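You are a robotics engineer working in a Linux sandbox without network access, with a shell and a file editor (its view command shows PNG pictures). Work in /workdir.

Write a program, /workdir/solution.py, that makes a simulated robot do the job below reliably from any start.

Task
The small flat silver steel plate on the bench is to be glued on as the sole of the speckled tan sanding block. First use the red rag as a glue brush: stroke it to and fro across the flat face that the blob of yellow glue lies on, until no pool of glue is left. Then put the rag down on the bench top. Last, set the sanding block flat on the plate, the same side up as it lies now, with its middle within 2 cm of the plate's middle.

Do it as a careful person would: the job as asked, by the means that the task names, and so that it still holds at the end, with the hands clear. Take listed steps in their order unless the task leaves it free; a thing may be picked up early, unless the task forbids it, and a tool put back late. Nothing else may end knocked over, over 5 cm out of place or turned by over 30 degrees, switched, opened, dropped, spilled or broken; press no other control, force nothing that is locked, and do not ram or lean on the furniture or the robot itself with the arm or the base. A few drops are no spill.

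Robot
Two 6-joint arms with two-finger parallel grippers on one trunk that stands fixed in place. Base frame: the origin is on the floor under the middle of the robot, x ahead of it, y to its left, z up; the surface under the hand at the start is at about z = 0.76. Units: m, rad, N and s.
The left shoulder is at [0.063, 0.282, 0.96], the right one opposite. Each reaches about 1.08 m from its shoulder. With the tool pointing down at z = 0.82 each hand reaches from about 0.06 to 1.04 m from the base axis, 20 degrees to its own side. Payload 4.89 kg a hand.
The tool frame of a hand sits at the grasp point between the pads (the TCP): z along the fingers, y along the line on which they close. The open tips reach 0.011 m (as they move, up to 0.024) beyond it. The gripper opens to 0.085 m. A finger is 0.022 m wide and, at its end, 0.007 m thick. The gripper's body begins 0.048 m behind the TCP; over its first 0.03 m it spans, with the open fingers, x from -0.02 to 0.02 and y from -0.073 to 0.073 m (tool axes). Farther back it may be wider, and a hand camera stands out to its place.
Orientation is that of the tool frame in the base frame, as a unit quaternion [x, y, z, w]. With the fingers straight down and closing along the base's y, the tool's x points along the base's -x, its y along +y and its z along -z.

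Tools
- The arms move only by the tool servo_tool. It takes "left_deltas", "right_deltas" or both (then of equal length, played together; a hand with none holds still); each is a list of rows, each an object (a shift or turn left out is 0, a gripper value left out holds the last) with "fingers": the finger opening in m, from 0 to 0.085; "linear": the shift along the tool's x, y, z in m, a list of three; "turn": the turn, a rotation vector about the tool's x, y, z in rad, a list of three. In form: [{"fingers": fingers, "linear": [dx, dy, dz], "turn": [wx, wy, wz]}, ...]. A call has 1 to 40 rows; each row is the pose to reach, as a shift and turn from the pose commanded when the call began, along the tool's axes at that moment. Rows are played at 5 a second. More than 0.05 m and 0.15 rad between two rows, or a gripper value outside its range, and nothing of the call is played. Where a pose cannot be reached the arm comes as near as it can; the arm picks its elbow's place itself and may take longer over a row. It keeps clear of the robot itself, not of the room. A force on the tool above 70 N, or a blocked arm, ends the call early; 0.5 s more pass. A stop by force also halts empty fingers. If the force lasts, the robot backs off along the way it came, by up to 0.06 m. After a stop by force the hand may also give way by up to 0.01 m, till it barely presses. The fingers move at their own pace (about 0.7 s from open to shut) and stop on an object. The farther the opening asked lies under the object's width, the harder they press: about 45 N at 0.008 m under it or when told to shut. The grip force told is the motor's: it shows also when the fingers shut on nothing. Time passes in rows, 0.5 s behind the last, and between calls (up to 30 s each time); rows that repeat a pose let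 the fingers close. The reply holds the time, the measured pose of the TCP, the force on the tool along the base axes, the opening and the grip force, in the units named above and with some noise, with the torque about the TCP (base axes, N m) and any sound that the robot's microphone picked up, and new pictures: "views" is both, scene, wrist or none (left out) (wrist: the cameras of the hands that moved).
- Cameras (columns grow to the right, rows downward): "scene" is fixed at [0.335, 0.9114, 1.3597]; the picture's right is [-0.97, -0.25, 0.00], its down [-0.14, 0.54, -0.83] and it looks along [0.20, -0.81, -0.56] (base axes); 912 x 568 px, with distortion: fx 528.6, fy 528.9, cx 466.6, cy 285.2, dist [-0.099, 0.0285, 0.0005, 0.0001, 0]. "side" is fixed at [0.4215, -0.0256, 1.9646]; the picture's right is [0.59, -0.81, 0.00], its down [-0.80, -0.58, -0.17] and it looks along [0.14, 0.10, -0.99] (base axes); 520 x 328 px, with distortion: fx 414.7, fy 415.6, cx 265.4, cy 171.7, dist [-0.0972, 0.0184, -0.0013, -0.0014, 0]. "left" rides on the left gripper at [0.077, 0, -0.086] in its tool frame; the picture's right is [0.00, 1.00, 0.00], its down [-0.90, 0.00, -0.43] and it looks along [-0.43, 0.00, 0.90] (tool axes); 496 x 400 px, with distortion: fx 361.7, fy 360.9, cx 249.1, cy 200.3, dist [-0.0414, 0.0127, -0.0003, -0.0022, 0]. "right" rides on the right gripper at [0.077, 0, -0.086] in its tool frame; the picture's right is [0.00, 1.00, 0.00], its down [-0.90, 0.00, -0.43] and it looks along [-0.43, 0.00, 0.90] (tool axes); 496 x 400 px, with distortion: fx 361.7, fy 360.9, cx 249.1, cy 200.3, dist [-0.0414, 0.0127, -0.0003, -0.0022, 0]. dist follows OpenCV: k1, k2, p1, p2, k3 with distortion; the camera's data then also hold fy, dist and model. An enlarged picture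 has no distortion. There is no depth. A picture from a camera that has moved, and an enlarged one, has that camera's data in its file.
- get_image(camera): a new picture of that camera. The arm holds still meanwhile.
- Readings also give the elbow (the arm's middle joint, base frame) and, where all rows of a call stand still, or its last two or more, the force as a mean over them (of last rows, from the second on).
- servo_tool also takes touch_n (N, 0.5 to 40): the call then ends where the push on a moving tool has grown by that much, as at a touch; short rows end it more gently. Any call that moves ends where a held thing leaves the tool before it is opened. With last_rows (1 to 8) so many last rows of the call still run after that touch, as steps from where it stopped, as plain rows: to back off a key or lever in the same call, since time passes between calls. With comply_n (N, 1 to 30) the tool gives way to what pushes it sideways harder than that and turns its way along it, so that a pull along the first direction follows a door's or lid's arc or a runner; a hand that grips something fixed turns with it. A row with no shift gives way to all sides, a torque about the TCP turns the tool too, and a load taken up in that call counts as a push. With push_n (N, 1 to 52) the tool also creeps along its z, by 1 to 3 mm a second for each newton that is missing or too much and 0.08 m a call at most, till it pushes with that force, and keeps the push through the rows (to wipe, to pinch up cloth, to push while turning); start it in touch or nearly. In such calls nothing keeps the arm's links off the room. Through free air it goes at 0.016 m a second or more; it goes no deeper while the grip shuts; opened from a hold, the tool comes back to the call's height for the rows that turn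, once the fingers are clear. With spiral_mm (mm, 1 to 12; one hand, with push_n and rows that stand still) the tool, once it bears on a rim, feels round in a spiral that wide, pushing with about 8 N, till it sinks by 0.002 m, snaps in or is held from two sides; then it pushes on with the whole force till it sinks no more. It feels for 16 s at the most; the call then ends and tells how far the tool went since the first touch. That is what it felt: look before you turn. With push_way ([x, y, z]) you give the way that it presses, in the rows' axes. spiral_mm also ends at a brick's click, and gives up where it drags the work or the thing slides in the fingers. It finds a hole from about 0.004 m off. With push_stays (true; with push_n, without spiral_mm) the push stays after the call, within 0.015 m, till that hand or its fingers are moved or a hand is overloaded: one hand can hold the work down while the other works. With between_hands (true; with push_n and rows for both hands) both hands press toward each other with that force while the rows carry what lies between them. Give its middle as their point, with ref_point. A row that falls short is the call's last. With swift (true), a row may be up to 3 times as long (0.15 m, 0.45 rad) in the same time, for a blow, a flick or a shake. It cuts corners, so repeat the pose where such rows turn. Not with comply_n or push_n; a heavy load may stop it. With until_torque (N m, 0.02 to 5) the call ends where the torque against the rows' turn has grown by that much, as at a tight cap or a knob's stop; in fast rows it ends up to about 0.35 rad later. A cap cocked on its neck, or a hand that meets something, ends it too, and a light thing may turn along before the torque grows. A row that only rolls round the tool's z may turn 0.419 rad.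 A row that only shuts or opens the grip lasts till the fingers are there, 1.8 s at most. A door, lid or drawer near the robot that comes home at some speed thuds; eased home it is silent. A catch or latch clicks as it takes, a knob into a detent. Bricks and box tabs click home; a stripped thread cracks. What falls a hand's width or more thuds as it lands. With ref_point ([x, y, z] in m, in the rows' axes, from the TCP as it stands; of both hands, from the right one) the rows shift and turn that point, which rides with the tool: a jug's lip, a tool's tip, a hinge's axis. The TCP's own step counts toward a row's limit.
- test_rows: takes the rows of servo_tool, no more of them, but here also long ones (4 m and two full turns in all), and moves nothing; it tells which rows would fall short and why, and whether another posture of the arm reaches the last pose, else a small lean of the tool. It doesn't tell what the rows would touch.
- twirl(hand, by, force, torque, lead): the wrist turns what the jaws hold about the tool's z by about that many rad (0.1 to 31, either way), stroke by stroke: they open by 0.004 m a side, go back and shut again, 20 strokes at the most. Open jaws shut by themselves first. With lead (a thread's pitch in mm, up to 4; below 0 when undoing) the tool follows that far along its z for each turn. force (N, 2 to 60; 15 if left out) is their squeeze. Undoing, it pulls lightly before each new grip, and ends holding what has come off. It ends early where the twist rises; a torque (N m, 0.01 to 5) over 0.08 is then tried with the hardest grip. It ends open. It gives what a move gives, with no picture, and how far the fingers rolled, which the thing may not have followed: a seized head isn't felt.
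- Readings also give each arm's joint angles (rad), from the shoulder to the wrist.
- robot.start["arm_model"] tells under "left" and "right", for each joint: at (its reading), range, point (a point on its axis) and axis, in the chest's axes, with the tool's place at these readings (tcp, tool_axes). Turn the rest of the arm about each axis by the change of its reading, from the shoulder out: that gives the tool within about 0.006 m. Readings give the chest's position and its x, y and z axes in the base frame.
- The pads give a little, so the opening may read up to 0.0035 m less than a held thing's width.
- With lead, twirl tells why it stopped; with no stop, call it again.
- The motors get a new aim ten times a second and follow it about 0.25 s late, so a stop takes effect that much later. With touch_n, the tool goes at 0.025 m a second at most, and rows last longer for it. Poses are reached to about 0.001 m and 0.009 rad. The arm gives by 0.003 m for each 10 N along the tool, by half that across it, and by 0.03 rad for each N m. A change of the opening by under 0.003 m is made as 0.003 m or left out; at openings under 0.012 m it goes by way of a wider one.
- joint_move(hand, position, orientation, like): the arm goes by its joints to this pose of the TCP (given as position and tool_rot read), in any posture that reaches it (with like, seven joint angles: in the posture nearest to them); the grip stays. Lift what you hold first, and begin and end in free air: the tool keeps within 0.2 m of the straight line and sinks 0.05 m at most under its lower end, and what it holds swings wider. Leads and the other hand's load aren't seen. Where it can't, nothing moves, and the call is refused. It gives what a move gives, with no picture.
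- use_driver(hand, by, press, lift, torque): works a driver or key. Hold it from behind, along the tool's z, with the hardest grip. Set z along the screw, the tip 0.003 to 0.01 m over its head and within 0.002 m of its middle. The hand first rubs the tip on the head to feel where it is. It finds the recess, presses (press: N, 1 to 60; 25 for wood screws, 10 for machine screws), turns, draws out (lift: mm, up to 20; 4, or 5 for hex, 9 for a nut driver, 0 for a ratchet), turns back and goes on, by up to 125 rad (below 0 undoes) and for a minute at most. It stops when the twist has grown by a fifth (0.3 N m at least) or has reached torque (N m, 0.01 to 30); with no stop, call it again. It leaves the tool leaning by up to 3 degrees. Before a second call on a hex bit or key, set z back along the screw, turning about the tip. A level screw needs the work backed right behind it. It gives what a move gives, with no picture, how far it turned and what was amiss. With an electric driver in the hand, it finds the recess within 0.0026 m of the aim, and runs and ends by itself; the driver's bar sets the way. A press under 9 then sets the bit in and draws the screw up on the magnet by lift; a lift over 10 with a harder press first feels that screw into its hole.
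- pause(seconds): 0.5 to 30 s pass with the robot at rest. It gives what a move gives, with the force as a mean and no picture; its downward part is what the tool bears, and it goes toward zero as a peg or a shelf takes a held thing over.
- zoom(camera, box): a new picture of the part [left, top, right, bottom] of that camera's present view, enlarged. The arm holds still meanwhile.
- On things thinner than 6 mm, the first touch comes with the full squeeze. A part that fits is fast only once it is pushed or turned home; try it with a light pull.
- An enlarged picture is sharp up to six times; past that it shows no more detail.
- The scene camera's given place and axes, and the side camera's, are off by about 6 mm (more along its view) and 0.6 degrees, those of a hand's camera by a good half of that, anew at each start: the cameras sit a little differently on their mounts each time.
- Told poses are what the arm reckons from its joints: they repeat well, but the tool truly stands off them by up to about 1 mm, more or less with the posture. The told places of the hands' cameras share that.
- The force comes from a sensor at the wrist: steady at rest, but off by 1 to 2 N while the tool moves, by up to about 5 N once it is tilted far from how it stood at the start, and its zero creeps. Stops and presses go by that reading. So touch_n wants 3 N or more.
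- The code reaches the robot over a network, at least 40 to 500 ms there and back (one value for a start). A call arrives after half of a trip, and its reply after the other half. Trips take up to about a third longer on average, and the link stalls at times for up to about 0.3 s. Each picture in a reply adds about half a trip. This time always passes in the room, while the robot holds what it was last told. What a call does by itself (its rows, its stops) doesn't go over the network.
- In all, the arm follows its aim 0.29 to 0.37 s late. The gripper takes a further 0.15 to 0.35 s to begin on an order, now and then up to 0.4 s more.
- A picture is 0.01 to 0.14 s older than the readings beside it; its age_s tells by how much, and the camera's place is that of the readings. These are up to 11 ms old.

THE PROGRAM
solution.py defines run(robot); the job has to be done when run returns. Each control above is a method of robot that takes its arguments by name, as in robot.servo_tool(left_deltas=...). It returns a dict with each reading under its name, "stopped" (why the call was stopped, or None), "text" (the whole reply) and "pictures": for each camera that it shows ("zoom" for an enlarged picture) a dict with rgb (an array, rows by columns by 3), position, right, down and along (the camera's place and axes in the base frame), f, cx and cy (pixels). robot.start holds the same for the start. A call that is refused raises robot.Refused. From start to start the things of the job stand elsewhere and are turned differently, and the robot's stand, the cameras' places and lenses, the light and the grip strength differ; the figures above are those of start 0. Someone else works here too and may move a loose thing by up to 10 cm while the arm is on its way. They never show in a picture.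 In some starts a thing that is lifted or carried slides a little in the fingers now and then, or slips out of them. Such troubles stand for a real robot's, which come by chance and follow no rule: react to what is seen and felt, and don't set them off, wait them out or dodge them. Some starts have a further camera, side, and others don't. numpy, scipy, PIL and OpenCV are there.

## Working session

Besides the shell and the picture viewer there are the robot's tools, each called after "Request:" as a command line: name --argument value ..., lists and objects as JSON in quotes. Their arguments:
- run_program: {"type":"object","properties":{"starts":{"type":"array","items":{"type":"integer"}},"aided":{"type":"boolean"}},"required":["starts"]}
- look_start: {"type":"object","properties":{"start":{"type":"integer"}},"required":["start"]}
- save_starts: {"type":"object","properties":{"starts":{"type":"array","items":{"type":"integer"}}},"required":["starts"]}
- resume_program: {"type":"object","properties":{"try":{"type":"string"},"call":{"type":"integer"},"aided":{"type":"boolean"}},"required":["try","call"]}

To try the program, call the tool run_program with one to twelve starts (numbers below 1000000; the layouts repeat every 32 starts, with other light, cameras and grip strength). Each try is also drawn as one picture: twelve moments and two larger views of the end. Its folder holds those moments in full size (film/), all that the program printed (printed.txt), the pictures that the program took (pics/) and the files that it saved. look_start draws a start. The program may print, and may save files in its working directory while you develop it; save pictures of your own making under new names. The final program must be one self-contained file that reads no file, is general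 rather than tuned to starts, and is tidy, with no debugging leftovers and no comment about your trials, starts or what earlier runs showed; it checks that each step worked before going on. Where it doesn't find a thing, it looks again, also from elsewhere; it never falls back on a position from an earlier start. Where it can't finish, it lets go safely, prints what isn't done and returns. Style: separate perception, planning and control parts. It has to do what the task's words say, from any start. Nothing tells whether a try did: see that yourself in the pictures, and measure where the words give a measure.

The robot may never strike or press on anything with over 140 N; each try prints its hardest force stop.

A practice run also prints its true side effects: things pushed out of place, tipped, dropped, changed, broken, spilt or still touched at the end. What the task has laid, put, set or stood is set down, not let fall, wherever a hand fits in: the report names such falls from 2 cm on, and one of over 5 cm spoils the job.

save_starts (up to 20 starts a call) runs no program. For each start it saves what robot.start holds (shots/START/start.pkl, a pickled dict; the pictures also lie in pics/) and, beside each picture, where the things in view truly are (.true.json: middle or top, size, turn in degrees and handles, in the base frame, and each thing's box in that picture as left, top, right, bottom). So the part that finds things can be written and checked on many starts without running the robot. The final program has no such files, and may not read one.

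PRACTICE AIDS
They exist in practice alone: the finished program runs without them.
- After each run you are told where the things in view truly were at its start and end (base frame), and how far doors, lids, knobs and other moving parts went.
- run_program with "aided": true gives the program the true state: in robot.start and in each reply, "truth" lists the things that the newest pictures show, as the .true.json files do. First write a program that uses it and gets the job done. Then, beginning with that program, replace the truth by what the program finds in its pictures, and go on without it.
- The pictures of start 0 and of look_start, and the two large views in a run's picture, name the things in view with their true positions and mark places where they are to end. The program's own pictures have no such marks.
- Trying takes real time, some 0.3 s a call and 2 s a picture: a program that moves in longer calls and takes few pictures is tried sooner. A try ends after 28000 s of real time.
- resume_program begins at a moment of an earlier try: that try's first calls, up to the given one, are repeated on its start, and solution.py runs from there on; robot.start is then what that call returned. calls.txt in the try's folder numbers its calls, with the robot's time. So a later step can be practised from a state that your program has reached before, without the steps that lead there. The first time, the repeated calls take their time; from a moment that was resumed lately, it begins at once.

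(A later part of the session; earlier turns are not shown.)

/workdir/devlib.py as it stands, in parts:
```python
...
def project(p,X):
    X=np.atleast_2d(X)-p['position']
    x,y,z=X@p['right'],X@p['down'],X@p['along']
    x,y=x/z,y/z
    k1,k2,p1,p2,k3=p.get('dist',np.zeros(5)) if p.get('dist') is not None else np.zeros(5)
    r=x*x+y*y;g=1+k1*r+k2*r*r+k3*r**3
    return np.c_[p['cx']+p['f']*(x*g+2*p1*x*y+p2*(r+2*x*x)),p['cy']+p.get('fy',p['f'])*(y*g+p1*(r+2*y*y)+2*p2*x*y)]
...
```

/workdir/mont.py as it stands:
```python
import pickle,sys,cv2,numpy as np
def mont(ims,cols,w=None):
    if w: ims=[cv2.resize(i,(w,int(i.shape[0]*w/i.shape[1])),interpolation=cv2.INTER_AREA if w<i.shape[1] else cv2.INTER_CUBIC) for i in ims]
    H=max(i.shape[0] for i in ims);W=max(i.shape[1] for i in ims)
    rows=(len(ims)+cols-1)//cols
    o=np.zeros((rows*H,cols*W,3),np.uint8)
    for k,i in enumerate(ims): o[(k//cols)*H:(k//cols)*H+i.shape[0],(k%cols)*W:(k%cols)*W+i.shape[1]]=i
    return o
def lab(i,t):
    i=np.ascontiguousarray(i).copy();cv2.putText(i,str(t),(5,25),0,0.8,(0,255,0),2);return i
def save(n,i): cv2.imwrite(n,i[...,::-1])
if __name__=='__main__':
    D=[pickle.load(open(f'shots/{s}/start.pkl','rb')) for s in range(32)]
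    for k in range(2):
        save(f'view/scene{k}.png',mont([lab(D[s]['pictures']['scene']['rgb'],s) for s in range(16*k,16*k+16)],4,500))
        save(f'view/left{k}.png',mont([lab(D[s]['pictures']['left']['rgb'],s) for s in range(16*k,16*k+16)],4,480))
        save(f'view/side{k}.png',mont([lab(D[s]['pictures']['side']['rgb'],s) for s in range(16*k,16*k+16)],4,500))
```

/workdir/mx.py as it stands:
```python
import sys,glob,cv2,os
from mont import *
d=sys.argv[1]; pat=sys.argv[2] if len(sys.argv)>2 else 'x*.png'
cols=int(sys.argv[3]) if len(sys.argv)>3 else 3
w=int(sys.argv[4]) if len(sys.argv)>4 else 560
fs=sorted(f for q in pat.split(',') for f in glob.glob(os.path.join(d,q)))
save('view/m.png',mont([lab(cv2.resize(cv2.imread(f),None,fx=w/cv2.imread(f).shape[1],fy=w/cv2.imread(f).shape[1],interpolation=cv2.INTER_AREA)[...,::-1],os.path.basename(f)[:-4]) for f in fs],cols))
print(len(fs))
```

Request:
run_program --starts '[0,1,2,7]' --aided true

```text
start 0: the program ran to its end; ended at 43 s after 19 calls; force stops 0; side effects: rag is still touched; picture: runs/006_start0/film.png
truly, at the start (base frame, m): shop rag middle [0.613, -0.132, 0.763], its own corners [[0.515, -0.039, 0.763], [0.519, -0.225, 0.763], [0.705, -0.222, 0.765], [0.701, -0.037, 0.763]], 100% lying open; steel bench top top [0.835, 0.08, 0.76], turned -90.0 degrees; sanding block middle [0.556, 0.467, 0.775], turned -90.0 degrees; steel plate middle [0.63, 0.15, 0.764], turned -90.0 degrees; wire brush middle [0.905, -0.17, 0.78], turned -88.0 degrees; flat bar middle [0.762, 0.3, 0.765], turned -89.0 degrees; square bar middle [0.815, 0.31, 0.767], turned -91.0 degrees; cross-peen hammer middle [0.806, -0.158, 0.776], turned -93.0 degrees; spring steel strip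 middle [0.872, 0.29, 0.764], turned -90.0 degrees; hand file middle [0.965, -0.178, 0.769], turned -91.0 degrees; right bench drawer middle [0.628, -0.17, 0.644], slid to 0.0 (shut 0.0, open 0.33); soapstone stick middle [1.03, -0.3, 0.762], turned -82.0 degrees; center punch middle [1.028, -0.143, 0.766], turned 3.0 degrees; pipe wrench middle [0.978, 0.315, 0.773], turned -90.0 degrees; grinder switch middle [0.921, -0.55, 0.8], turned to -22.0 degrees (shut -22.0, open 22.0); grinding wheel middle [1.0, -0.55, 0.91], turned to 0.0 degrees (shut 0.0, open 360.0)
truly, at the end (base frame, m): shop rag middle [0.634, 0.032, 0.844], its own corners [[0.587, 0.008, 0.796], [0.621, -0.012, 0.795], [0.68, -0.006, 0.794], [0.688, 0.063, 0.791]], 27% lying open; steel bench top top [0.835, 0.08, 0.76], turned -90.0 degrees; sanding block middle [0.556, 0.467, 0.775], turned -90.0 degrees; steel plate middle [0.63, 0.15, 0.764], turned -90.0 degrees; cross-peen hammer middle [0.806, -0.158, 0.776], turned -93.0 degrees; flat bar middle [0.762, 0.3, 0.765], turned -89.0 degrees; right bench drawer middle [0.628, -0.17, 0.644], slid to 0.0 (shut 0.0, open 0.33); square bar middle [0.815, 0.31, 0.767], turned -91.0 degrees; spring steel strip middle [0.872, 0.29, 0.764], turned -90.0 degrees; wire brush middle [0.905, -0.17, 0.78], turned -88.0 degrees; wrench jaw middle [0.988, 0.132, 0.777], slid to -0.0 (shut -0.012, open 0.03); hand file middle [0.965, -0.178, 0.769], turned -91.0 degrees; wrench nut middle [1.003, 0.185, 0.777], turned to -0.0 degrees (shut -1080.0, open 2700.0); steel lid middle [0.555, 0.825, 1.113], turned -90.0 degrees; pipe wrench middle [0.978, 0.315, 0.773], turned -90.0 degrees; oil quench can middle [0.555, 0.825, 0.93], turned -80.0 degrees
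truly, parts that move: right bench drawer slides from 0 (shut) to 330 (open) mm: 0 at the start, 0 to 0 on the way, 0 at the end; grinder switch turns from -22 (shut) to 22 (open) degrees: -22 at the start, -22 to -22 on the way, -22 at the end; grinding wheel turns from 0 (shut) to 360 (open) degrees: 0 at the start, 0 to 0 on the way, 0 at the end; wrench jaw slides from -12 (shut) to 30 (open) mm: -0 at the start, -0 to -0 on the way, -0 at the end; wrench nut turns from -1080 (shut) to 2700 (open) degrees: -0 at the start, -0 to -0 on the way, -0 at the end
[go] t=1.9 left p=[0.6599 0.4206 1.0501] F=[2.9, 0.0, 0.3] T=[0.03, 0.29, -0.21] op=0.0851 g=0.0 stop=None
[go] t=4.8 right p=[ 0.6125 -0.132   0.7995] F=[0.0, -0.2, 0.1] T=[0.04, 0.0, 0.01] op=0.0603 g=0.0 stop=None
[touch] t=6.9 right p=[ 0.6132 -0.1321  0.7826] F=[-0.1, -0.2, 1.9] T=[0.02, -0.03, 0.0] op=0.0603 g=0.2 stop=stopped in row 7 (right hand): the force on the tool changed by as much as was asked; the commanded pose now lies on the row's line, as far along as the tool got
[pinch] t=12.0 right p=[ 0.6136 -0.1319  0.7874] F=[0.8, -0.2, 7.1] T=[-0.01, -0.03, 0.03] op=0.0044 g=44.7 stop=None
[lift] t=14.7 right p=[0.6301 0.0302 0.8964] F=[-0.4, -0.4, -0.2] T=[0.06, -0.06, 0.02] op=0.0044 g=44.5 stop=None
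[low] t=17.9 right p=[0.63   0.1497 0.849 ] F=[-0.1, 0.0, 0.4] T=[-0.02, -0.02, 0.03] op=0.0044 g=44.6 stop=None
[brush] t=21.8 right p=[0.6302 0.1501 0.8507] F=[-0.1, -0.3, -0.6] T=[0.05, -0.02, 0.02] op=0.0044 g=45.5 stop=None
[lift] t=23.7 right p=[0.6292 0.04   0.899 ] F=[-0.4, 0.5, -0.4] T=[-0.06, -0.03, 0.03] op=0.0044 g=45.4 stop=None
[low] t=27.2 right p=[0.631  0.1496 0.8355] F=[0.2, -0.1, 0.1] T=[0.0, 0.03, 0.04] op=0.0044 g=44.3 stop=None
[brush] t=31.2 right p=[0.6297 0.1499 0.8354] F=[0.0, -0.6, -0.3] T=[0.08, 0.0, 0.02] op=0.0044 g=44.3 stop=None
[lift] t=33.1 right p=[0.6294 0.0404 0.8994] F=[-0.1, 0.0, -0.4] T=[-0.01, 0.01, 0.01] op=0.0044 g=44.8 stop=None
[low] t=36.8 right p=[0.6317 0.15   0.8201] F=[-0.2, -0.3, 0.6] T=[0.04, -0.02, 0.05] op=0.0044 g=45.1 stop=None
[brush] t=40.7 right p=[0.63   0.1495 0.8201] F=[0.2, -0.7, -0.4] T=[0.09, 0.0, 0.01] op=0.0044 g=44.9 stop=None
[lift] t=42.9 right p=[0.6288 0.0403 0.8994] F=[-0.1, 0.7, -0.4] T=[-0.1, 0.0, 0.02] op=0.0044 g=44.4 stop=None

start 1: the program ran to its end; ended at 59 s after 22 calls; force stops 0; side effects: rag is still touched; picture: runs/006_start1/film.png
truly, at the start (base frame, m): shop rag middle [0.563, -0.032, 0.763], its own corners [[0.465, 0.061, 0.763], [0.469, -0.125, 0.763], [0.655, -0.122, 0.765], [0.651, 0.063, 0.763]], 100% lying open; steel bench top top [0.785, 0.18, 0.76], turned -90.0 degrees; sanding block middle [0.497, 0.613, 0.775], turned -90.0 degrees; steel plate middle [0.58, 0.25, 0.764], turned -90.0 degrees; flat bar middle [0.712, 0.4, 0.765], turned -89.0 degrees; square bar middle [0.765, 0.41, 0.767], turned -91.0 degrees; cross-peen hammer middle [0.756, -0.058, 0.776], turned -93.0 degrees; spring steel strip middle [0.822, 0.39,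 0.764], turned -90.0 degrees; wire brush middle [0.855, -0.07, 0.78], turned -88.0 degrees; right bench drawer middle [0.578, -0.07, 0.644], slid to 0.0 (shut 0.0, open 0.33)
truly, at the end (base frame, m): shop rag middle [0.582, 0.133, 0.843], its own corners [[0.506, 0.136, 0.795], [0.554, 0.091, 0.793], [0.618, 0.125, 0.791], [0.643, 0.163, 0.792]], 28% lying open; steel bench top top [0.785, 0.18, 0.76], turned -90.0 degrees; sanding block middle [0.497, 0.613, 0.775], turned -90.0 degrees; steel plate middle [0.58, 0.25, 0.764], turned -90.0 degrees; cross-peen hammer middle [0.756, -0.058, 0.776], turned -93.0 degrees; flat bar middle [0.712, 0.4, 0.765], turned -89.0 degrees; right bench drawer middle [0.578, -0.07, 0.644], slid to 0.0 (shut 0.0, open 0.33); square bar middle [0.765, 0.41, 0.767], turned -91.0 degrees; spring steel strip middle [0.822, 0.39, 0.764], turned -90.0 degrees; wire brush middle [0.855, -0.07, 0.78], turned -88.0 degrees; wrench jaw middle [0.938, 0.232, 0.777], slid to -0.0 (shut -0.012, open 0.03); hand file middle [0.915, -0.078, 0.769], turned -91.0 degrees; wrench nut middle [0.953, 0.285, 0.777], turned to -0.0 degrees (shut -1080.0, open 2700.0); steel lid middle [0.505, 0.925, 1.113], turned -90.0 degrees; pipe wrench middle [0.928, 0.415, 0.773], turned -90.0 degrees; oil quench can middle [0.505, 0.925, 0.93], turned -80.0 degrees
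truly, parts that move: right bench drawer slides from 0 (shut) to 330 (open) mm: 0 at the start, 0 to 0 on the way, 0 at the end; left bench drawer slides from 0 (shut) to 330 (open) mm: 0 at the start, 0 to 0 on the way, 0 at the end; wrench jaw slides from -12 (shut) to 30 (open) mm: -0 at the start, -0 to -0 on the way, -0 at the end; wrench nut turns from -1080 (shut) to 2700 (open) degrees: -0 at the start, -0 to -0 on the way, -0 at the end
6098 0.5206 1.0497] F=[-0.4, -2.3, -0.3] T=[0.26, -0.05, 0.02] op=0.085 g=0.1 stop=None
[go] t=5.7 right p=[ 0.5627 -0.032   0.8001] F=[0.2, 0.0, 0.0] T=[0.01, 0.02, 0.01] op=0.0605 g=0.0 stop=None
[touch] t=8.0 right p=[ 0.5629 -0.0318  0.782 ] F=[-0.4, -0.6, 2.6] T=[0.04, 0.01, 0.01] op=0.0605 g=0.3 stop=stopped in row 7 (right hand): the force on the tool changed by as much as was asked; the commanded pose now lies on the row's line, as far along as the tool got
[pinch] t=14.9 right p=[ 0.5636 -0.0318  0.7863] F=[0.7, 0.1, 8.3] T=[-0.03, -0.02, 0.0] op=0.0074 g=7.8 stop=None
[lift] t=17.8 right p=[0.5796 0.1297 0.8958] F=[-0.4, 0.0, -0.2] T=[0.0, -0.07, 0.01] op=0.007 g=7.6 stop=None
[low] t=21.0 right p=[0.5802 0.2    0.8204] F=[0.3, 0.2, 0.2] T=[-0.02, 0.06, 0.02] op=0.007 g=7.0 stop=None
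[touch] t=23.5 right p=[0.5807 0.2002 0.7989] F=[0.3, 0.0, 1.8] T=[-0.03, 0.01, 0.01] op=0.0062 g=5.5 stop=stopped in row 8 (right hand): the force on the tool changed by as much as was asked; the commanded pose now lies on the row's line, as far along as the tool got
[stroke] t=28.2 right p=[0.5793 0.2547 0.7983] F=[0.2, -0.9, 2.2] T=[0.01, -0.04, 0.0] op=0.0062 g=5.6 stop=None
[lift] t=30.8 right p=[0.5811 0.1397 0.8981] F=[0.1, 0.4, 0.1] T=[-0.06, 0.04, 0.0] op=0.0062 g=5.2 stop=None
[low] t=35.7 right p=[0.58   0.3003 0.8202] F=[0.4, -0.1, 0.4] T=[0.02, 0.06, 0.02] op=0.0062 g=5.1 stop=None
[touch] t=38.0 right p=[0.5797 0.3007 0.801 ] F=[0.0, 0.2, 1.6] T=[0.06, -0.01, 0.0] op=0.0062 g=5.1 stop=stopped in row 8 (right hand): the force on the tool changed by as much as was asked; the commanded pose now lies on the row's line, as far along as the tool got
[stroke] t=42.8 right p=[0.5802 0.2447 0.8002] F=[0.1, 1.2, 3.2] T=[-0.01, 0.05, 0.0] op=0.0062 g=5.2 stop=None
[lift] t=45.2 right p=[0.5797 0.1398 0.8993] F=[0.3, -0.1, -0.4] T=[0.0, 0.05, 0.0] op=0.0062 g=5.5 stop=None
[low] t=48.9 right p=[0.5799 0.1998 0.8198] F=[0.4, -0.4, 0.0] T=[0.06, 0.05, 0.02] op=0.0062 g=5.3 stop=None
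[touch] t=51.0 right p=[0.5802 0.1998 0.8039] F=[0.5, -0.4, 1.8] T=[0.03, 0.06, 0.0] op=0.0062 g=5.0 stop=stopped in row 7 (right hand): the force on the tool changed by as much as was asked; the commanded pose now lies on the row's line, as far along as the tool got
[stroke] t=55.8 right p=[0.5801 0.2551 0.8035] F=[0.3, -1.2, 2.8] T=[0.02, 0.01, 0.0] op=0.0062 g=5.1 stop=None
[lift] t=58.1 right p=[0.5796 0.1398 0.8984] F=[-0.2, 0.1, 0.0] T=[-0.04, -0.02, 0.01] op=0.0062 g=5.7 stop=None

start 2: the program ran to its end; ended at 47 s after 20 calls; force stops 0; side effects: rag is still touched; picture: runs/006_start2/film.png
truly, at the start (base frame, m): shop rag middle [0.613, -0.032, 0.763], its own corners [[0.515, 0.061, 0.763], [0.519, -0.125, 0.763], [0.705, -0.122, 0.765], [0.701, 0.063, 0.763]], 100% lying open; steel bench top top [0.835, 0.18, 0.76], turned -90.0 degrees; sanding block middle [0.585, 0.594, 0.775], turned -90.0 degrees; steel plate middle [0.63, 0.25, 0.764], turned -90.0 degrees; flat bar middle [0.762, 0.4, 0.765], turned -89.0 degrees; square bar middle [0.815, 0.41, 0.767], turned -91.0 degrees; cross-peen hammer middle [0.806, -0.057, 0.776], turned -93.0 degrees; right bench drawer middle [0.628, -0.07, 0.644], slid to 0.0 (shut 0.0, open 0.33); spring steel strip middle [0.872, 0.39, 0.764], turned -90.0 degrees; wire brush middle [0.905, -0.07, 0.78], turned -88.0 degrees; left bench drawer middle [0.628, 0.71, 0.644], slid to 0.0 (shut 0.0, open 0.33)
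truly, at the end (base frame, m): shop rag middle [0.635, 0.131, 0.845], its own corners [[0.593, 0.113, 0.791], [0.625, 0.095, 0.792], [0.683, 0.093, 0.797], [0.693, 0.155, 0.792]], 25% lying open; steel bench top top [0.835, 0.18, 0.76], turned -90.0 degrees; sanding block middle [0.585, 0.594, 0.775], turned -90.0 degrees; steel plate middle [0.63, 0.25, 0.764], turned -90.0 degrees; cross-peen hammer middle [0.806, -0.057, 0.776], turned -93.0 degrees; flat bar middle [0.762, 0.4, 0.765], turned -89.0 degrees; right bench drawer middle [0.628, -0.07, 0.644], slid to 0.0 (shut 0.0, open 0.33); square bar middle [0.815, 0.41, 0.767], turned -91.0 degrees; spring steel strip middle [0.872, 0.39, 0.764], turned -90.0 degrees; wire brush middle [0.905, -0.07, 0.78], turned -88.0 degrees; wrench jaw middle [0.988, 0.232, 0.777], slid to -0.0 (shut -0.012, open 0.03); hand file middle [0.965, -0.078, 0.769], turned -91.0 degrees; wrench nut middle [1.003, 0.285, 0.777], turned to -0.0 degrees (shut -1080.0, open 2700.0); steel lid middle [0.555, 0.925, 1.113], turned -90.0 degrees; pipe wrench middle [0.978, 0.415, 0.773], turned -90.0 degrees; oil quench can middle [0.555, 0.925, 0.93], turned -80.0 degrees
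truly, parts that move: right bench drawer slides from 0 (shut) to 330 (open) mm: 0 at the start, 0 to 0 on the way, 0 at the end; left bench drawer slides from 0 (shut) to 330 (open) mm: 0 at the start, 0 to 0 on the way, 0 at the end; wrench jaw slides from -12 (shut) to 30 (open) mm: -0 at the start, -0 to -0 on the way, -0 at the end; wrench nut turns from -1080 (shut) to 2700 (open) degrees: -0 at the start, -0 to -0 on the way, -0 at the end
[go] t=2.0 left p=[0.66   0.5199 1.0496] F=[2.5, 0.1, 0.2] T=[0.0, 0.3, -0.17] op=0.0853 g=0.0 stop=None
[go] t=4.4 right p=[ 0.6129 -0.0325  0.8002] F=[-1.8, -0.7, 0.2] T=[0.1, -0.26, 0.0] op=0.0601 g=0.1 stop=None
[touch] t=6.5 right p=[ 0.6133 -0.0319  0.7826] F=[-1.4, -0.6, 4.1] T=[0.05, -0.15, -0.01] op=0.0603 g=0.6 stop=stopped in row 7 (right hand): the force on the tool changed by as much as was asked; the commanded pose now lies on the row's line, as far along as the tool got
[pinch] t=13.2 right p=[ 0.6137 -0.0316  0.7872] F=[-1.0, -0.5, 8.2] T=[0.11, -0.17, -0.04] op=0.006 g=9.4 stop=None
[lift] t=16.0 right p=[0.63   0.1302 0.8955] F=[-0.7, 0.5, 0.3] T=[-0.04, -0.09, -0.01] op=0.0052 g=20.1 stop=None
[low] t=18.5 right p=[0.6306 0.2503 0.8661] F=[-1.7, 0.1, 1.1] T=[0.0, -0.24, 0.02] op=0.0052 g=19.9 stop=None
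[low] t=26.9 right p=[0.6302 0.2494 0.8101] F=[-1.5, -0.4, 1.4] T=[0.05, -0.2, 0.04] op=0.0052 g=19.6 stop=None
[touch] t=28.8 right p=[0.6301 0.2499 0.8037] F=[-1.5, -0.6, 3.0] T=[0.03, -0.18, 0.02] op=0.0052 g=19.9 stop=stopped in row 7 (right hand): the force on the tool changed by as much as was asked; the commanded pose now lies on the row's line, as far along as the tool got
[lift] t=30.9 right p=[0.6294 0.1399 0.8986] F=[-1.7, 0.2, 0.1] T=[0.0, -0.22, 0.0] op=0.0052 g=20.1 stop=None
[low] t=34.2 right p=[0.6301 0.2202 0.8209] F=[-0.6, -1.0, 1.2] T=[0.16, -0.08, 0.04] op=0.0052 g=19.4 stop=None
[touch] t=36.3 right p=[0.6297 0.2205 0.8044] F=[-1.6, 0.2, 2.7] T=[0.01, -0.2, 0.0] op=0.0048 g=19.9 stop=stopped in row 7 (right hand): the force on the tool changed by as much as was asked; the commanded pose now lies on the row's line, as far along as the tool got
[lift] t=38.2 right p=[0.6291 0.1395 0.8994] F=[-1.2, -0.1, -0.1] T=[0.04, -0.14, 0.01] op=0.0052 g=19.9 stop=None
[low] t=42.3 right p=[0.6306 0.2803 0.8202] F=[-1.4, -0.9, 0.6] T=[0.13, -0.2, 0.0] op=0.0048 g=19.5 stop=None
[touch] t=44.4 right p=[0.6305 0.2801 0.8035] F=[-1.2, 0.1, 2.3] T=[0.01, -0.14, 0.01] op=0.0052 g=19.3 stop=stopped in row 7 (right hand): the force on the tool changed by as much as was asked; the commanded pose now lies on the row's line, as far along as the tool got
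[lift] t=46.7 right p=[0.6281 0.1402 0.8998] F=[-0.9, -0.3, 0.7] T=[0.05, -0.09, 0.0] op=0.0048 g=19.6 stop=None

start 7: the program ran to its end; ended at 43 s after 22 calls; force stops 0; side effects: rag is still touched; picture: runs/006_start7/film.png
truly, at the start (base frame, m): shop rag middle [0.563, -0.132, 0.763], its own corners [[0.465, -0.039, 0.763], [0.469, -0.225, 0.763], [0.655, -0.222, 0.765], [0.651, -0.037, 0.763]], 100% lying open; steel bench top top [0.785, 0.08, 0.76], turned -90.0 degrees; sanding block middle [0.553, 0.483, 0.775], turned -90.0 degrees; steel plate middle [0.58, 0.15, 0.764], turned -90.0 degrees; cross-peen hammer middle [0.756, -0.158, 0.776], turned -93.0 degrees; flat bar middle [0.712, 0.3, 0.765], turned -89.0 degrees; wire brush middle [0.855, -0.17, 0.78], turned -88.0 degrees; square bar middle [0.765, 0.31, 0.767], turned -91.0 degrees; hand file middle [0.915, -0.178, 0.769], turned -91.0 degrees; spring steel strip middle [0.822, 0.29, 0.764], turned -90.0 degrees; right bench drawer middle [0.578, -0.17, 0.644], slid to 0.0 (shut 0.0, open 0.33); center punch middle [0.978, -0.143, 0.766], turned 3.0 degrees; left bench drawer middle [0.578, 0.61, 0.644], slid to 0.0 (shut 0.0, open 0.33); pipe wrench middle [0.928, 0.315, 0.773], turned -90.0 degrees; soapstone stick middle [0.98, -0.3, 0.762], turned -82.0 degrees
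truly, at the end (base frame, m): shop rag middle [0.579, 0.038, 0.84], its own corners [[0.521, 0.031, 0.797], [0.543, 0.002, 0.788], [0.643, 0.029, 0.788], [0.605, 0.07, 0.786]], 27% lying open; steel bench top top [0.785, 0.08, 0.76], turned -90.0 degrees; sanding block middle [0.553, 0.483, 0.775], turned -90.0 degrees; steel plate middle [0.58, 0.15, 0.764], turned -90.0 degrees; cross-peen hammer middle [0.756, -0.158, 0.776], turned -93.0 degrees; flat bar middle [0.712, 0.3, 0.765], turned -89.0 degrees; right bench drawer middle [0.578, -0.17, 0.644], slid to 0.0 (shut 0.0, open 0.33); square bar middle [0.765, 0.31, 0.767], turned -91.0 degrees; spring steel strip middle [0.822, 0.29, 0.764], turned -90.0 degrees; wire brush middle [0.855, -0.17, 0.78], turned -88.0 degrees; wrench jaw middle [0.938, 0.132, 0.777], slid to -0.0 (shut -0.012, open 0.03); hand file middle [0.915, -0.178, 0.769], turned -91.0 degrees; wrench nut middle [0.953, 0.185, 0.777], turned to -0.0 degrees (shut -1080.0, open 2700.0); steel lid middle [0.505, 0.825, 1.113], turned -90.0 degrees; pipe wrench middle [0.928, 0.315, 0.773], turned -90.0 degrees; oil quench can middle [0.505, 0.825, 0.93], turned -80.0 degrees
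truly, parts that move: right bench drawer slides from 0 (shut) to 330 (open) mm: 0 at the start, 0 to 0 on the way, 0 at the end; left bench drawer slides from 0 (shut) to 330 (open) mm: 0 at the start, 0 to 0 on the way, 0 at the end; wrench jaw slides from -12 (shut) to 30 (open) mm: -0 at the start, -0 to -0 on the way, -0 at the end; wrench nut turns from -1080 (shut) to 2700 (open) degrees: -0 at the start, -0 to -0 on the way, -0 at the end
7] F=[-1.3, 0.7, 0.0] T=[-0.11, -0.17, 0.06] op=0.0851 g=0.1 stop=None
[go] t=4.6 right p=[ 0.5629 -0.1318  0.7997] F=[0.2, -0.5, -0.1] T=[0.08, 0.03, 0.01] op=0.0599 g=0.1 stop=None
[touch] t=6.5 right p=[ 0.5631 -0.1316  0.7817] F=[-0.1, -0.7, 2.7] T=[0.07, 0.05, 0.01] op=0.0603 g=0.5 stop=stopped in row 7 (right hand): the force on the tool changed by as much as was asked; the commanded pose now lies on the row's line, as far along as the tool got
[pinch] t=13.3 right p=[ 0.564  -0.1317  0.7867] F=[0.6, -0.3, 8.6] T=[0.08, 0.04, 0.0] op=0.0081 g=17.0 stop=None
[lift] t=16.0 right p=[0.5792 0.0305 0.8957] F=[0.6, 0.1, -0.2] T=[-0.01, 0.1, 0.0] op=0.0078 g=14.8 stop=None
[low] t=19.0 right p=[0.58   0.0996 0.8195] F=[0.2, -0.5, 0.2] T=[0.08, 0.03, 0.01] op=0.0078 g=15.0 stop=None
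[touch] t=20.8 right p=[0.5807 0.1001 0.8049] F=[0.1, -0.4, 1.9] T=[0.03, 0.03, 0.0] op=0.0078 g=14.5 stop=stopped in row 6 (right hand): the force on the tool changed by as much as was asked; the commanded pose now lies on the row's line, as far along as the tool got
[stroke] t=22.2 right p=[0.5796 0.1549 0.8049] F=[0.5, -0.9, 2.4] T=[0.0, 0.0, 0.01] op=0.0078 g=14.4 stop=None
[lift] t=24.3 right p=[0.5801 0.0395 0.8981] F=[0.0, -0.4, -0.1] T=[0.06, 0.01, 0.0] op=0.0078 g=14.6 stop=None
[low] t=28.6 right p=[0.58   0.1995 0.8194] F=[0.4, -0.1, -0.2] T=[0.03, 0.05, 0.0] op=0.0078 g=14.8 stop=None
[touch] t=30.3 right p=[0.5801 0.2002 0.8077] F=[0.4, 0.3, 2.4] T=[0.01, 0.02, 0.01] op=0.0078 g=14.3 stop=stopped in row 6 (right hand): the force on the tool changed by as much as was asked; the commanded pose now lies on the row's line, as far along as the tool got
[stroke] t=31.6 right p=[0.58   0.1447 0.8073] F=[0.1, 0.5, 2.2] T=[0.03, 0.01, 0.0] op=0.0078 g=14.3 stop=None
[lift] t=34.0 right p=[0.5809 0.0399 0.8998] F=[0.0, -0.3, -0.5] T=[0.03, -0.01, 0.0] op=0.0078 g=14.4 stop=None
[low] t=37.0 right p=[0.5795 0.1004 0.8199] F=[0.2, -0.1, 0.2] T=[0.02, 0.04, 0.02] op=0.0078 g=14.6 stop=None
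[touch] t=38.9 right p=[0.5806 0.0997 0.804 ] F=[0.5, -0.8, 2.2] T=[0.01, 0.04, 0.03] op=0.0078 g=15.0 stop=stopped in row 7 (right hand): the force on the tool changed by as much as was asked; the commanded pose now lies on the row's line, as far along as the tool got
[stroke] t=40.2 right p=[0.5793 0.1551 0.8038] F=[0.3, -1.1, 2.6] T=[0.02, 0.0, -0.01] op=0.0078 g=14.6 stop=None
[lift] t=42.4 right p=[0.5811 0.0399 0.8984] F=[-0.1, -0.1, -0.3] T=[0.02, -0.03, 0.01] op=0.0078 g=14.8 stop=None
```

```bash
cd /workdir; ls runs; python3 mx.py runs '00[6-9]*/x*.png' 4 400
```

```text
003_start8
004_start8
005_start8
006_start0
006_start1
006_start2
006_start7
16
```

View /workdir/view/m.png

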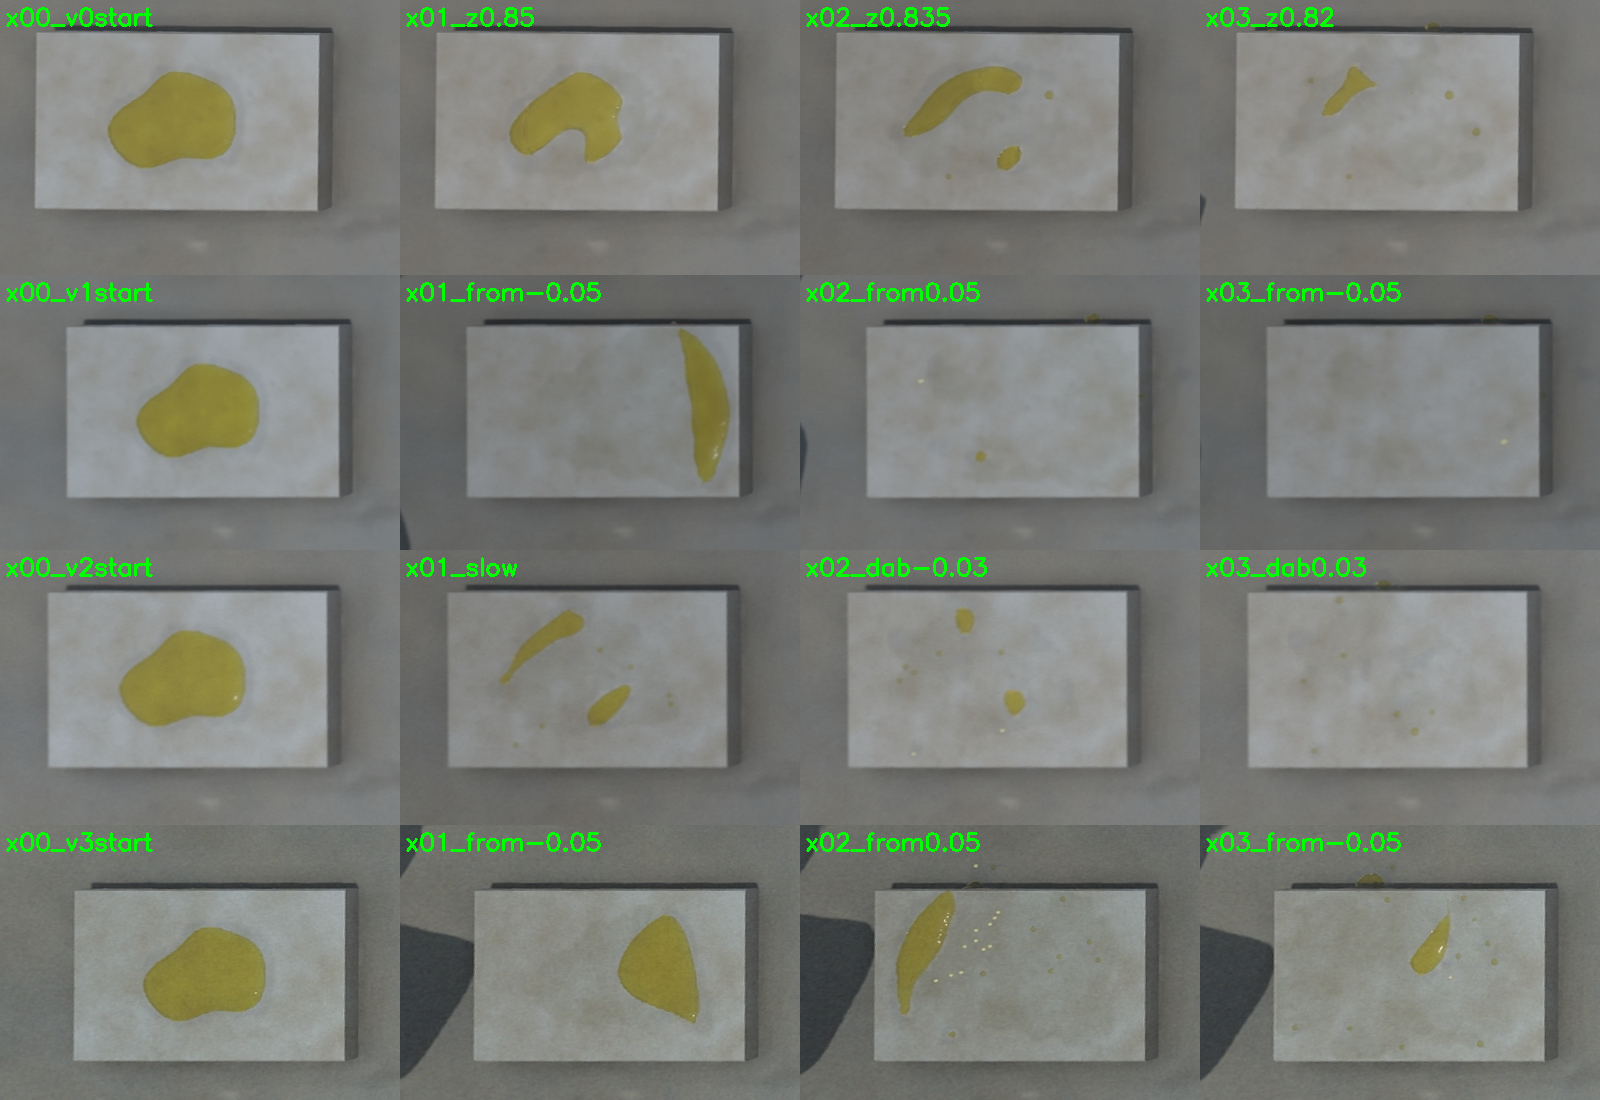

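Request:
save_starts --starts '[100,101,102,103,104,105,106,107,108,109,110,111,112,113,114,115,116,117,118,119]'

```text
shots/100: start.pkl, pics/000_scene.true.json, pics/000_right.true.json, pics/000_left.true.json, pics/000_side.true.json
shots/101: start.pkl, pics/000_scene.true.json, pics/000_right.true.json, pics/000_left.true.json, pics/000_side.true.json
shots/102: start.pkl, pics/000_scene.true.json, pics/000_right.true.json, pics/000_left.true.json, pics/000_side.true.json
shots/103: start.pkl, pics/000_scene.true.json, pics/000_right.true.json, pics/000_left.true.json, pics/000_side.true.json
shots/104: start.pkl, pics/000_scene.true.json, pics/000_right.true.json, pics/000_left.true.json, pics/000_side.true.json
shots/105: start.pkl, pics/000_scene.true.json, pics/000_right.true.json, pics/000_left.true.json, pics/000_side.true.json
shots/106: start.pkl, pics/000_scene.true.json, pics/000_right.true.json, pics/000_left.true.json, pics/000_side.true.json
shots/107: start.pkl, pics/000_scene.true.json, pics/000_right.true.json, pics/000_left.true.json, pics/000_side.true.json
shots/108: start.pkl, pics/000_scene.true.json, pics/000_right.true.json, pics/000_left.true.json, pics/000_side.true.json
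shots/109: start.pkl, pics/000_scene.true.json, pics/000_right.true.json, pics/000_left.true.json, pics/000_side.true.json
shots/110: start.pkl, pics/000_scene.true.json, pics/000_right.true.json, pics/000_left.true.json, pics/000_side.true.json
shots/111: start.pkl, pics/000_scene.true.json, pics/000_right.true.json, pics/000_left.true.json, pics/000_side.true.json
shots/112: start.pkl, pics/000_scene.true.json, pics/000_right.true.json, pics/000_left.true.json, pics/000_side.true.json
shots/113: start.pkl, pics/000_scene.true.json, pics/000_right.true.json, pics/000_left.true.json, pics/000_side.true.json
shots/114: start.pkl, pics/000_scene.true.json, pics/000_right.true.json, pics/000_left.true.json, pics/000_side.true.json
shots/115: start.pkl, pics/000_scene.true.json, pics/000_right.true.json, pics/000_left.true.json, pics/000_side.true.json
shots/116: start.pkl, pics/000_scene.true.json, pics/000_right.true.json, pics/000_left.true.json, pics/000_side.true.json
shots/117: start.pkl, pics/000_scene.true.json, pics/000_right.true.json, pics/000_left.true.json, pics/000_side.true.json
shots/118: start.pkl, pics/000_scene.true.json, pics/000_right.true.json, pics/000_left.true.json, pics/000_side.true.json
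shots/119: start.pkl, pics/000_scene.true.json, pics/000_right.true.json, pics/000_left.true.json, pics/000_side.true.json
```

Request:
save_starts --starts '[120,121,122,123,124,125,126,127,128,129,130,131,132,133,134,135,136,137,138,139]'

```text
shots/120: start.pkl, pics/000_scene.true.json, pics/000_right.true.json, pics/000_left.true.json, pics/000_side.true.json
shots/121: start.pkl, pics/000_scene.true.json, pics/000_right.true.json, pics/000_left.true.json, pics/000_side.true.json
shots/122: start.pkl, pics/000_scene.true.json, pics/000_right.true.json, pics/000_left.true.json, pics/000_side.true.json
shots/123: start.pkl, pics/000_scene.true.json, pics/000_right.true.json, pics/000_left.true.json, pics/000_side.true.json
shots/124: start.pkl, pics/000_scene.true.json, pics/000_right.true.json, pics/000_left.true.json, pics/000_side.true.json
shots/125: start.pkl, pics/000_scene.true.json, pics/000_right.true.json, pics/000_left.true.json, pics/000_side.true.json
shots/126: start.pkl, pics/000_scene.true.json, pics/000_right.true.json, pics/000_left.true.json, pics/000_side.true.json
shots/127: start.pkl, pics/000_scene.true.json, pics/000_right.true.json, pics/000_left.true.json, pics/000_side.true.json
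shots/128: start.pkl, pics/000_scene.true.json, pics/000_right.true.json, pics/000_left.true.json, pics/000_side.true.json
shots/129: start.pkl, pics/000_scene.true.json, pics/000_right.true.json, pics/000_left.true.json, pics/000_side.true.json
shots/130: start.pkl, pics/000_scene.true.json, pics/000_right.true.json, pics/000_left.true.json, pics/000_side.true.json
shots/131: start.pkl, pics/000_scene.true.json, pics/000_right.true.json, pics/000_left.true.json, pics/000_side.true.json
shots/132: start.pkl, pics/000_scene.true.json, pics/000_right.true.json, pics/000_left.true.json, pics/000_side.true.json
shots/133: start.pkl, pics/000_scene.true.json, pics/000_right.true.json, pics/000_left.true.json, pics/000_side.true.json
shots/134: start.pkl, pics/000_scene.true.json, pics/000_right.true.json, pics/000_left.true.json, pics/000_side.true.json
shots/135: start.pkl, pics/000_scene.true.json, pics/000_right.true.json, pics/000_left.true.json, pics/000_side.true.json
shots/136: start.pkl, pics/000_scene.true.json, pics/000_right.true.json, pics/000_left.true.json, pics/000_side.true.json
shots/137: start.pkl, pics/000_scene.true.json, pics/000_right.true.json, pics/000_left.true.json, pics/000_side.true.json
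shots/138: start.pkl, pics/000_scene.true.json, pics/000_right.true.json, pics/000_left.true.json, pics/000_side.true.json
shots/139: start.pkl, pics/000_scene.true.json, pics/000_right.true.json, pics/000_left.true.json, pics/000_side.true.json
```

```bash
cd /workdir; cat > data.py <<'E'
import pickle,json,glob,os
def starts():
    for s in sorted(int(x) for x in os.listdir('shots')):
        d=pickle.load(open(f'shots/{s}/start.pkl','rb'))
        th={}
        for f in glob.glob(f'shots/{s}/pics/*.true.json'):
            for t in json.load(open(f))['things']: th[t['name']]=t
        yield s,d,th
E
cat > col.py <<'E'
from data import *; from devlib import *
import collections
res=collections.defaultdict(list)
for s,d,th in starts():
    if s>=100 and 0: print(s,list(d['pictures']),th['steel plate']['centre'],th['steel plate']['yaw'],th['sanding block']['centre'])
    for cam in ('left','right'):
        p=d['pictures'][cam]; im=cv2.GaussianBlur(p['rgb'].astype(np.float32),(0,0),1.5)
        L=np.log(im+8); a=L[...,0]-L[...,1]; b=L[...,1]-L[...,2]
        g=im.mean(2); m=g>np.percentile(g,50)
        a0,b0=np.median(a[m]),np.median(b[m])
        res['ref'].append((a0,b0,np.median(g[m])))
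        pl=np.array(th['steel plate']['centre']); y=np.radians(th['steel plate']['yaw']); ax=np.array([np.cos(y),np.sin(y),0])
        pts={'rag':th['shop rag']['centre'],'block':np.array(th['sanding block']['centre'])+[0,0,.015],'glue':pl+[0,0,.004],'plate':pl+[0,0,.004]+ax*0.04}
        for n,k in (('hammer','cross-peen hammer'),('wrench','pipe wrench'),('bar','square bar'),('brush','wire brush')):
            if k in th: pts[n]=np.array(th[k]['handles'][0])+[0,0,.008]
        for n,X in pts.items():
            u,v=project(p,np.array(X))[0]
            if 10<u<486 and 8<v<245:
                u,v=int(u),int(v); w=np.s_[v-3:v+4,u-3:u+4]
                res[n].append((np.median(a[w])-a0,np.median(b[w])-b0,np.median(g[w])))
for n,r in res.items():
    r=np.array(r); print(n,len(r)); print(np.percentile(r,[0,5,50,95,100],axis=0).T.round(2))
print(sum('side' in d['pictures'] for s,d,th in starts()))
E
python3 col.py
```

```text
ref 144
[[ -0.09  -0.04   0.01   0.05   0.11]
 [ -0.07  -0.02   0.03   0.07   0.12]
 [104.04 122.47 142.85 172.4  247.65]]
glue 60
[[  0.04   0.05   0.06   0.07   0.07]
 [  0.69   0.72   0.78   0.85   0.87]
 [ 96.79 106.58 125.05 144.4  147.03]]
plate 55
[[ -0.02  -0.01  -0.01  -0.     0.  ]
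 [ -0.02  -0.02  -0.01  -0.     0.  ]
 [135.74 149.26 171.04 199.1  209.32]]
bar 9
[[  0.13   0.14   0.19   0.21   0.21]
 [  0.08   0.09   0.13   0.14   0.14]
 [111.02 111.58 115.51 131.1  133.03]]
hammer 9
[[  0.09   0.1    0.11   0.12   0.12]
 [  0.09   0.1    0.12   0.13   0.13]
 [116.45 117.   139.23 156.49 157.53]]
block 48
[[  0.08   0.09   0.13   0.15   0.15]
 [  0.16   0.2    0.26   0.29   0.29]
 [104.65 158.29 183.38 202.02 231.21]]
rag 69
[[  0.19   0.35   0.37   0.38   0.38]
 [ -0.05   0.02   0.02   0.03   0.04]
 [ 76.18 105.7  121.76 149.44 207.65]]
72
```

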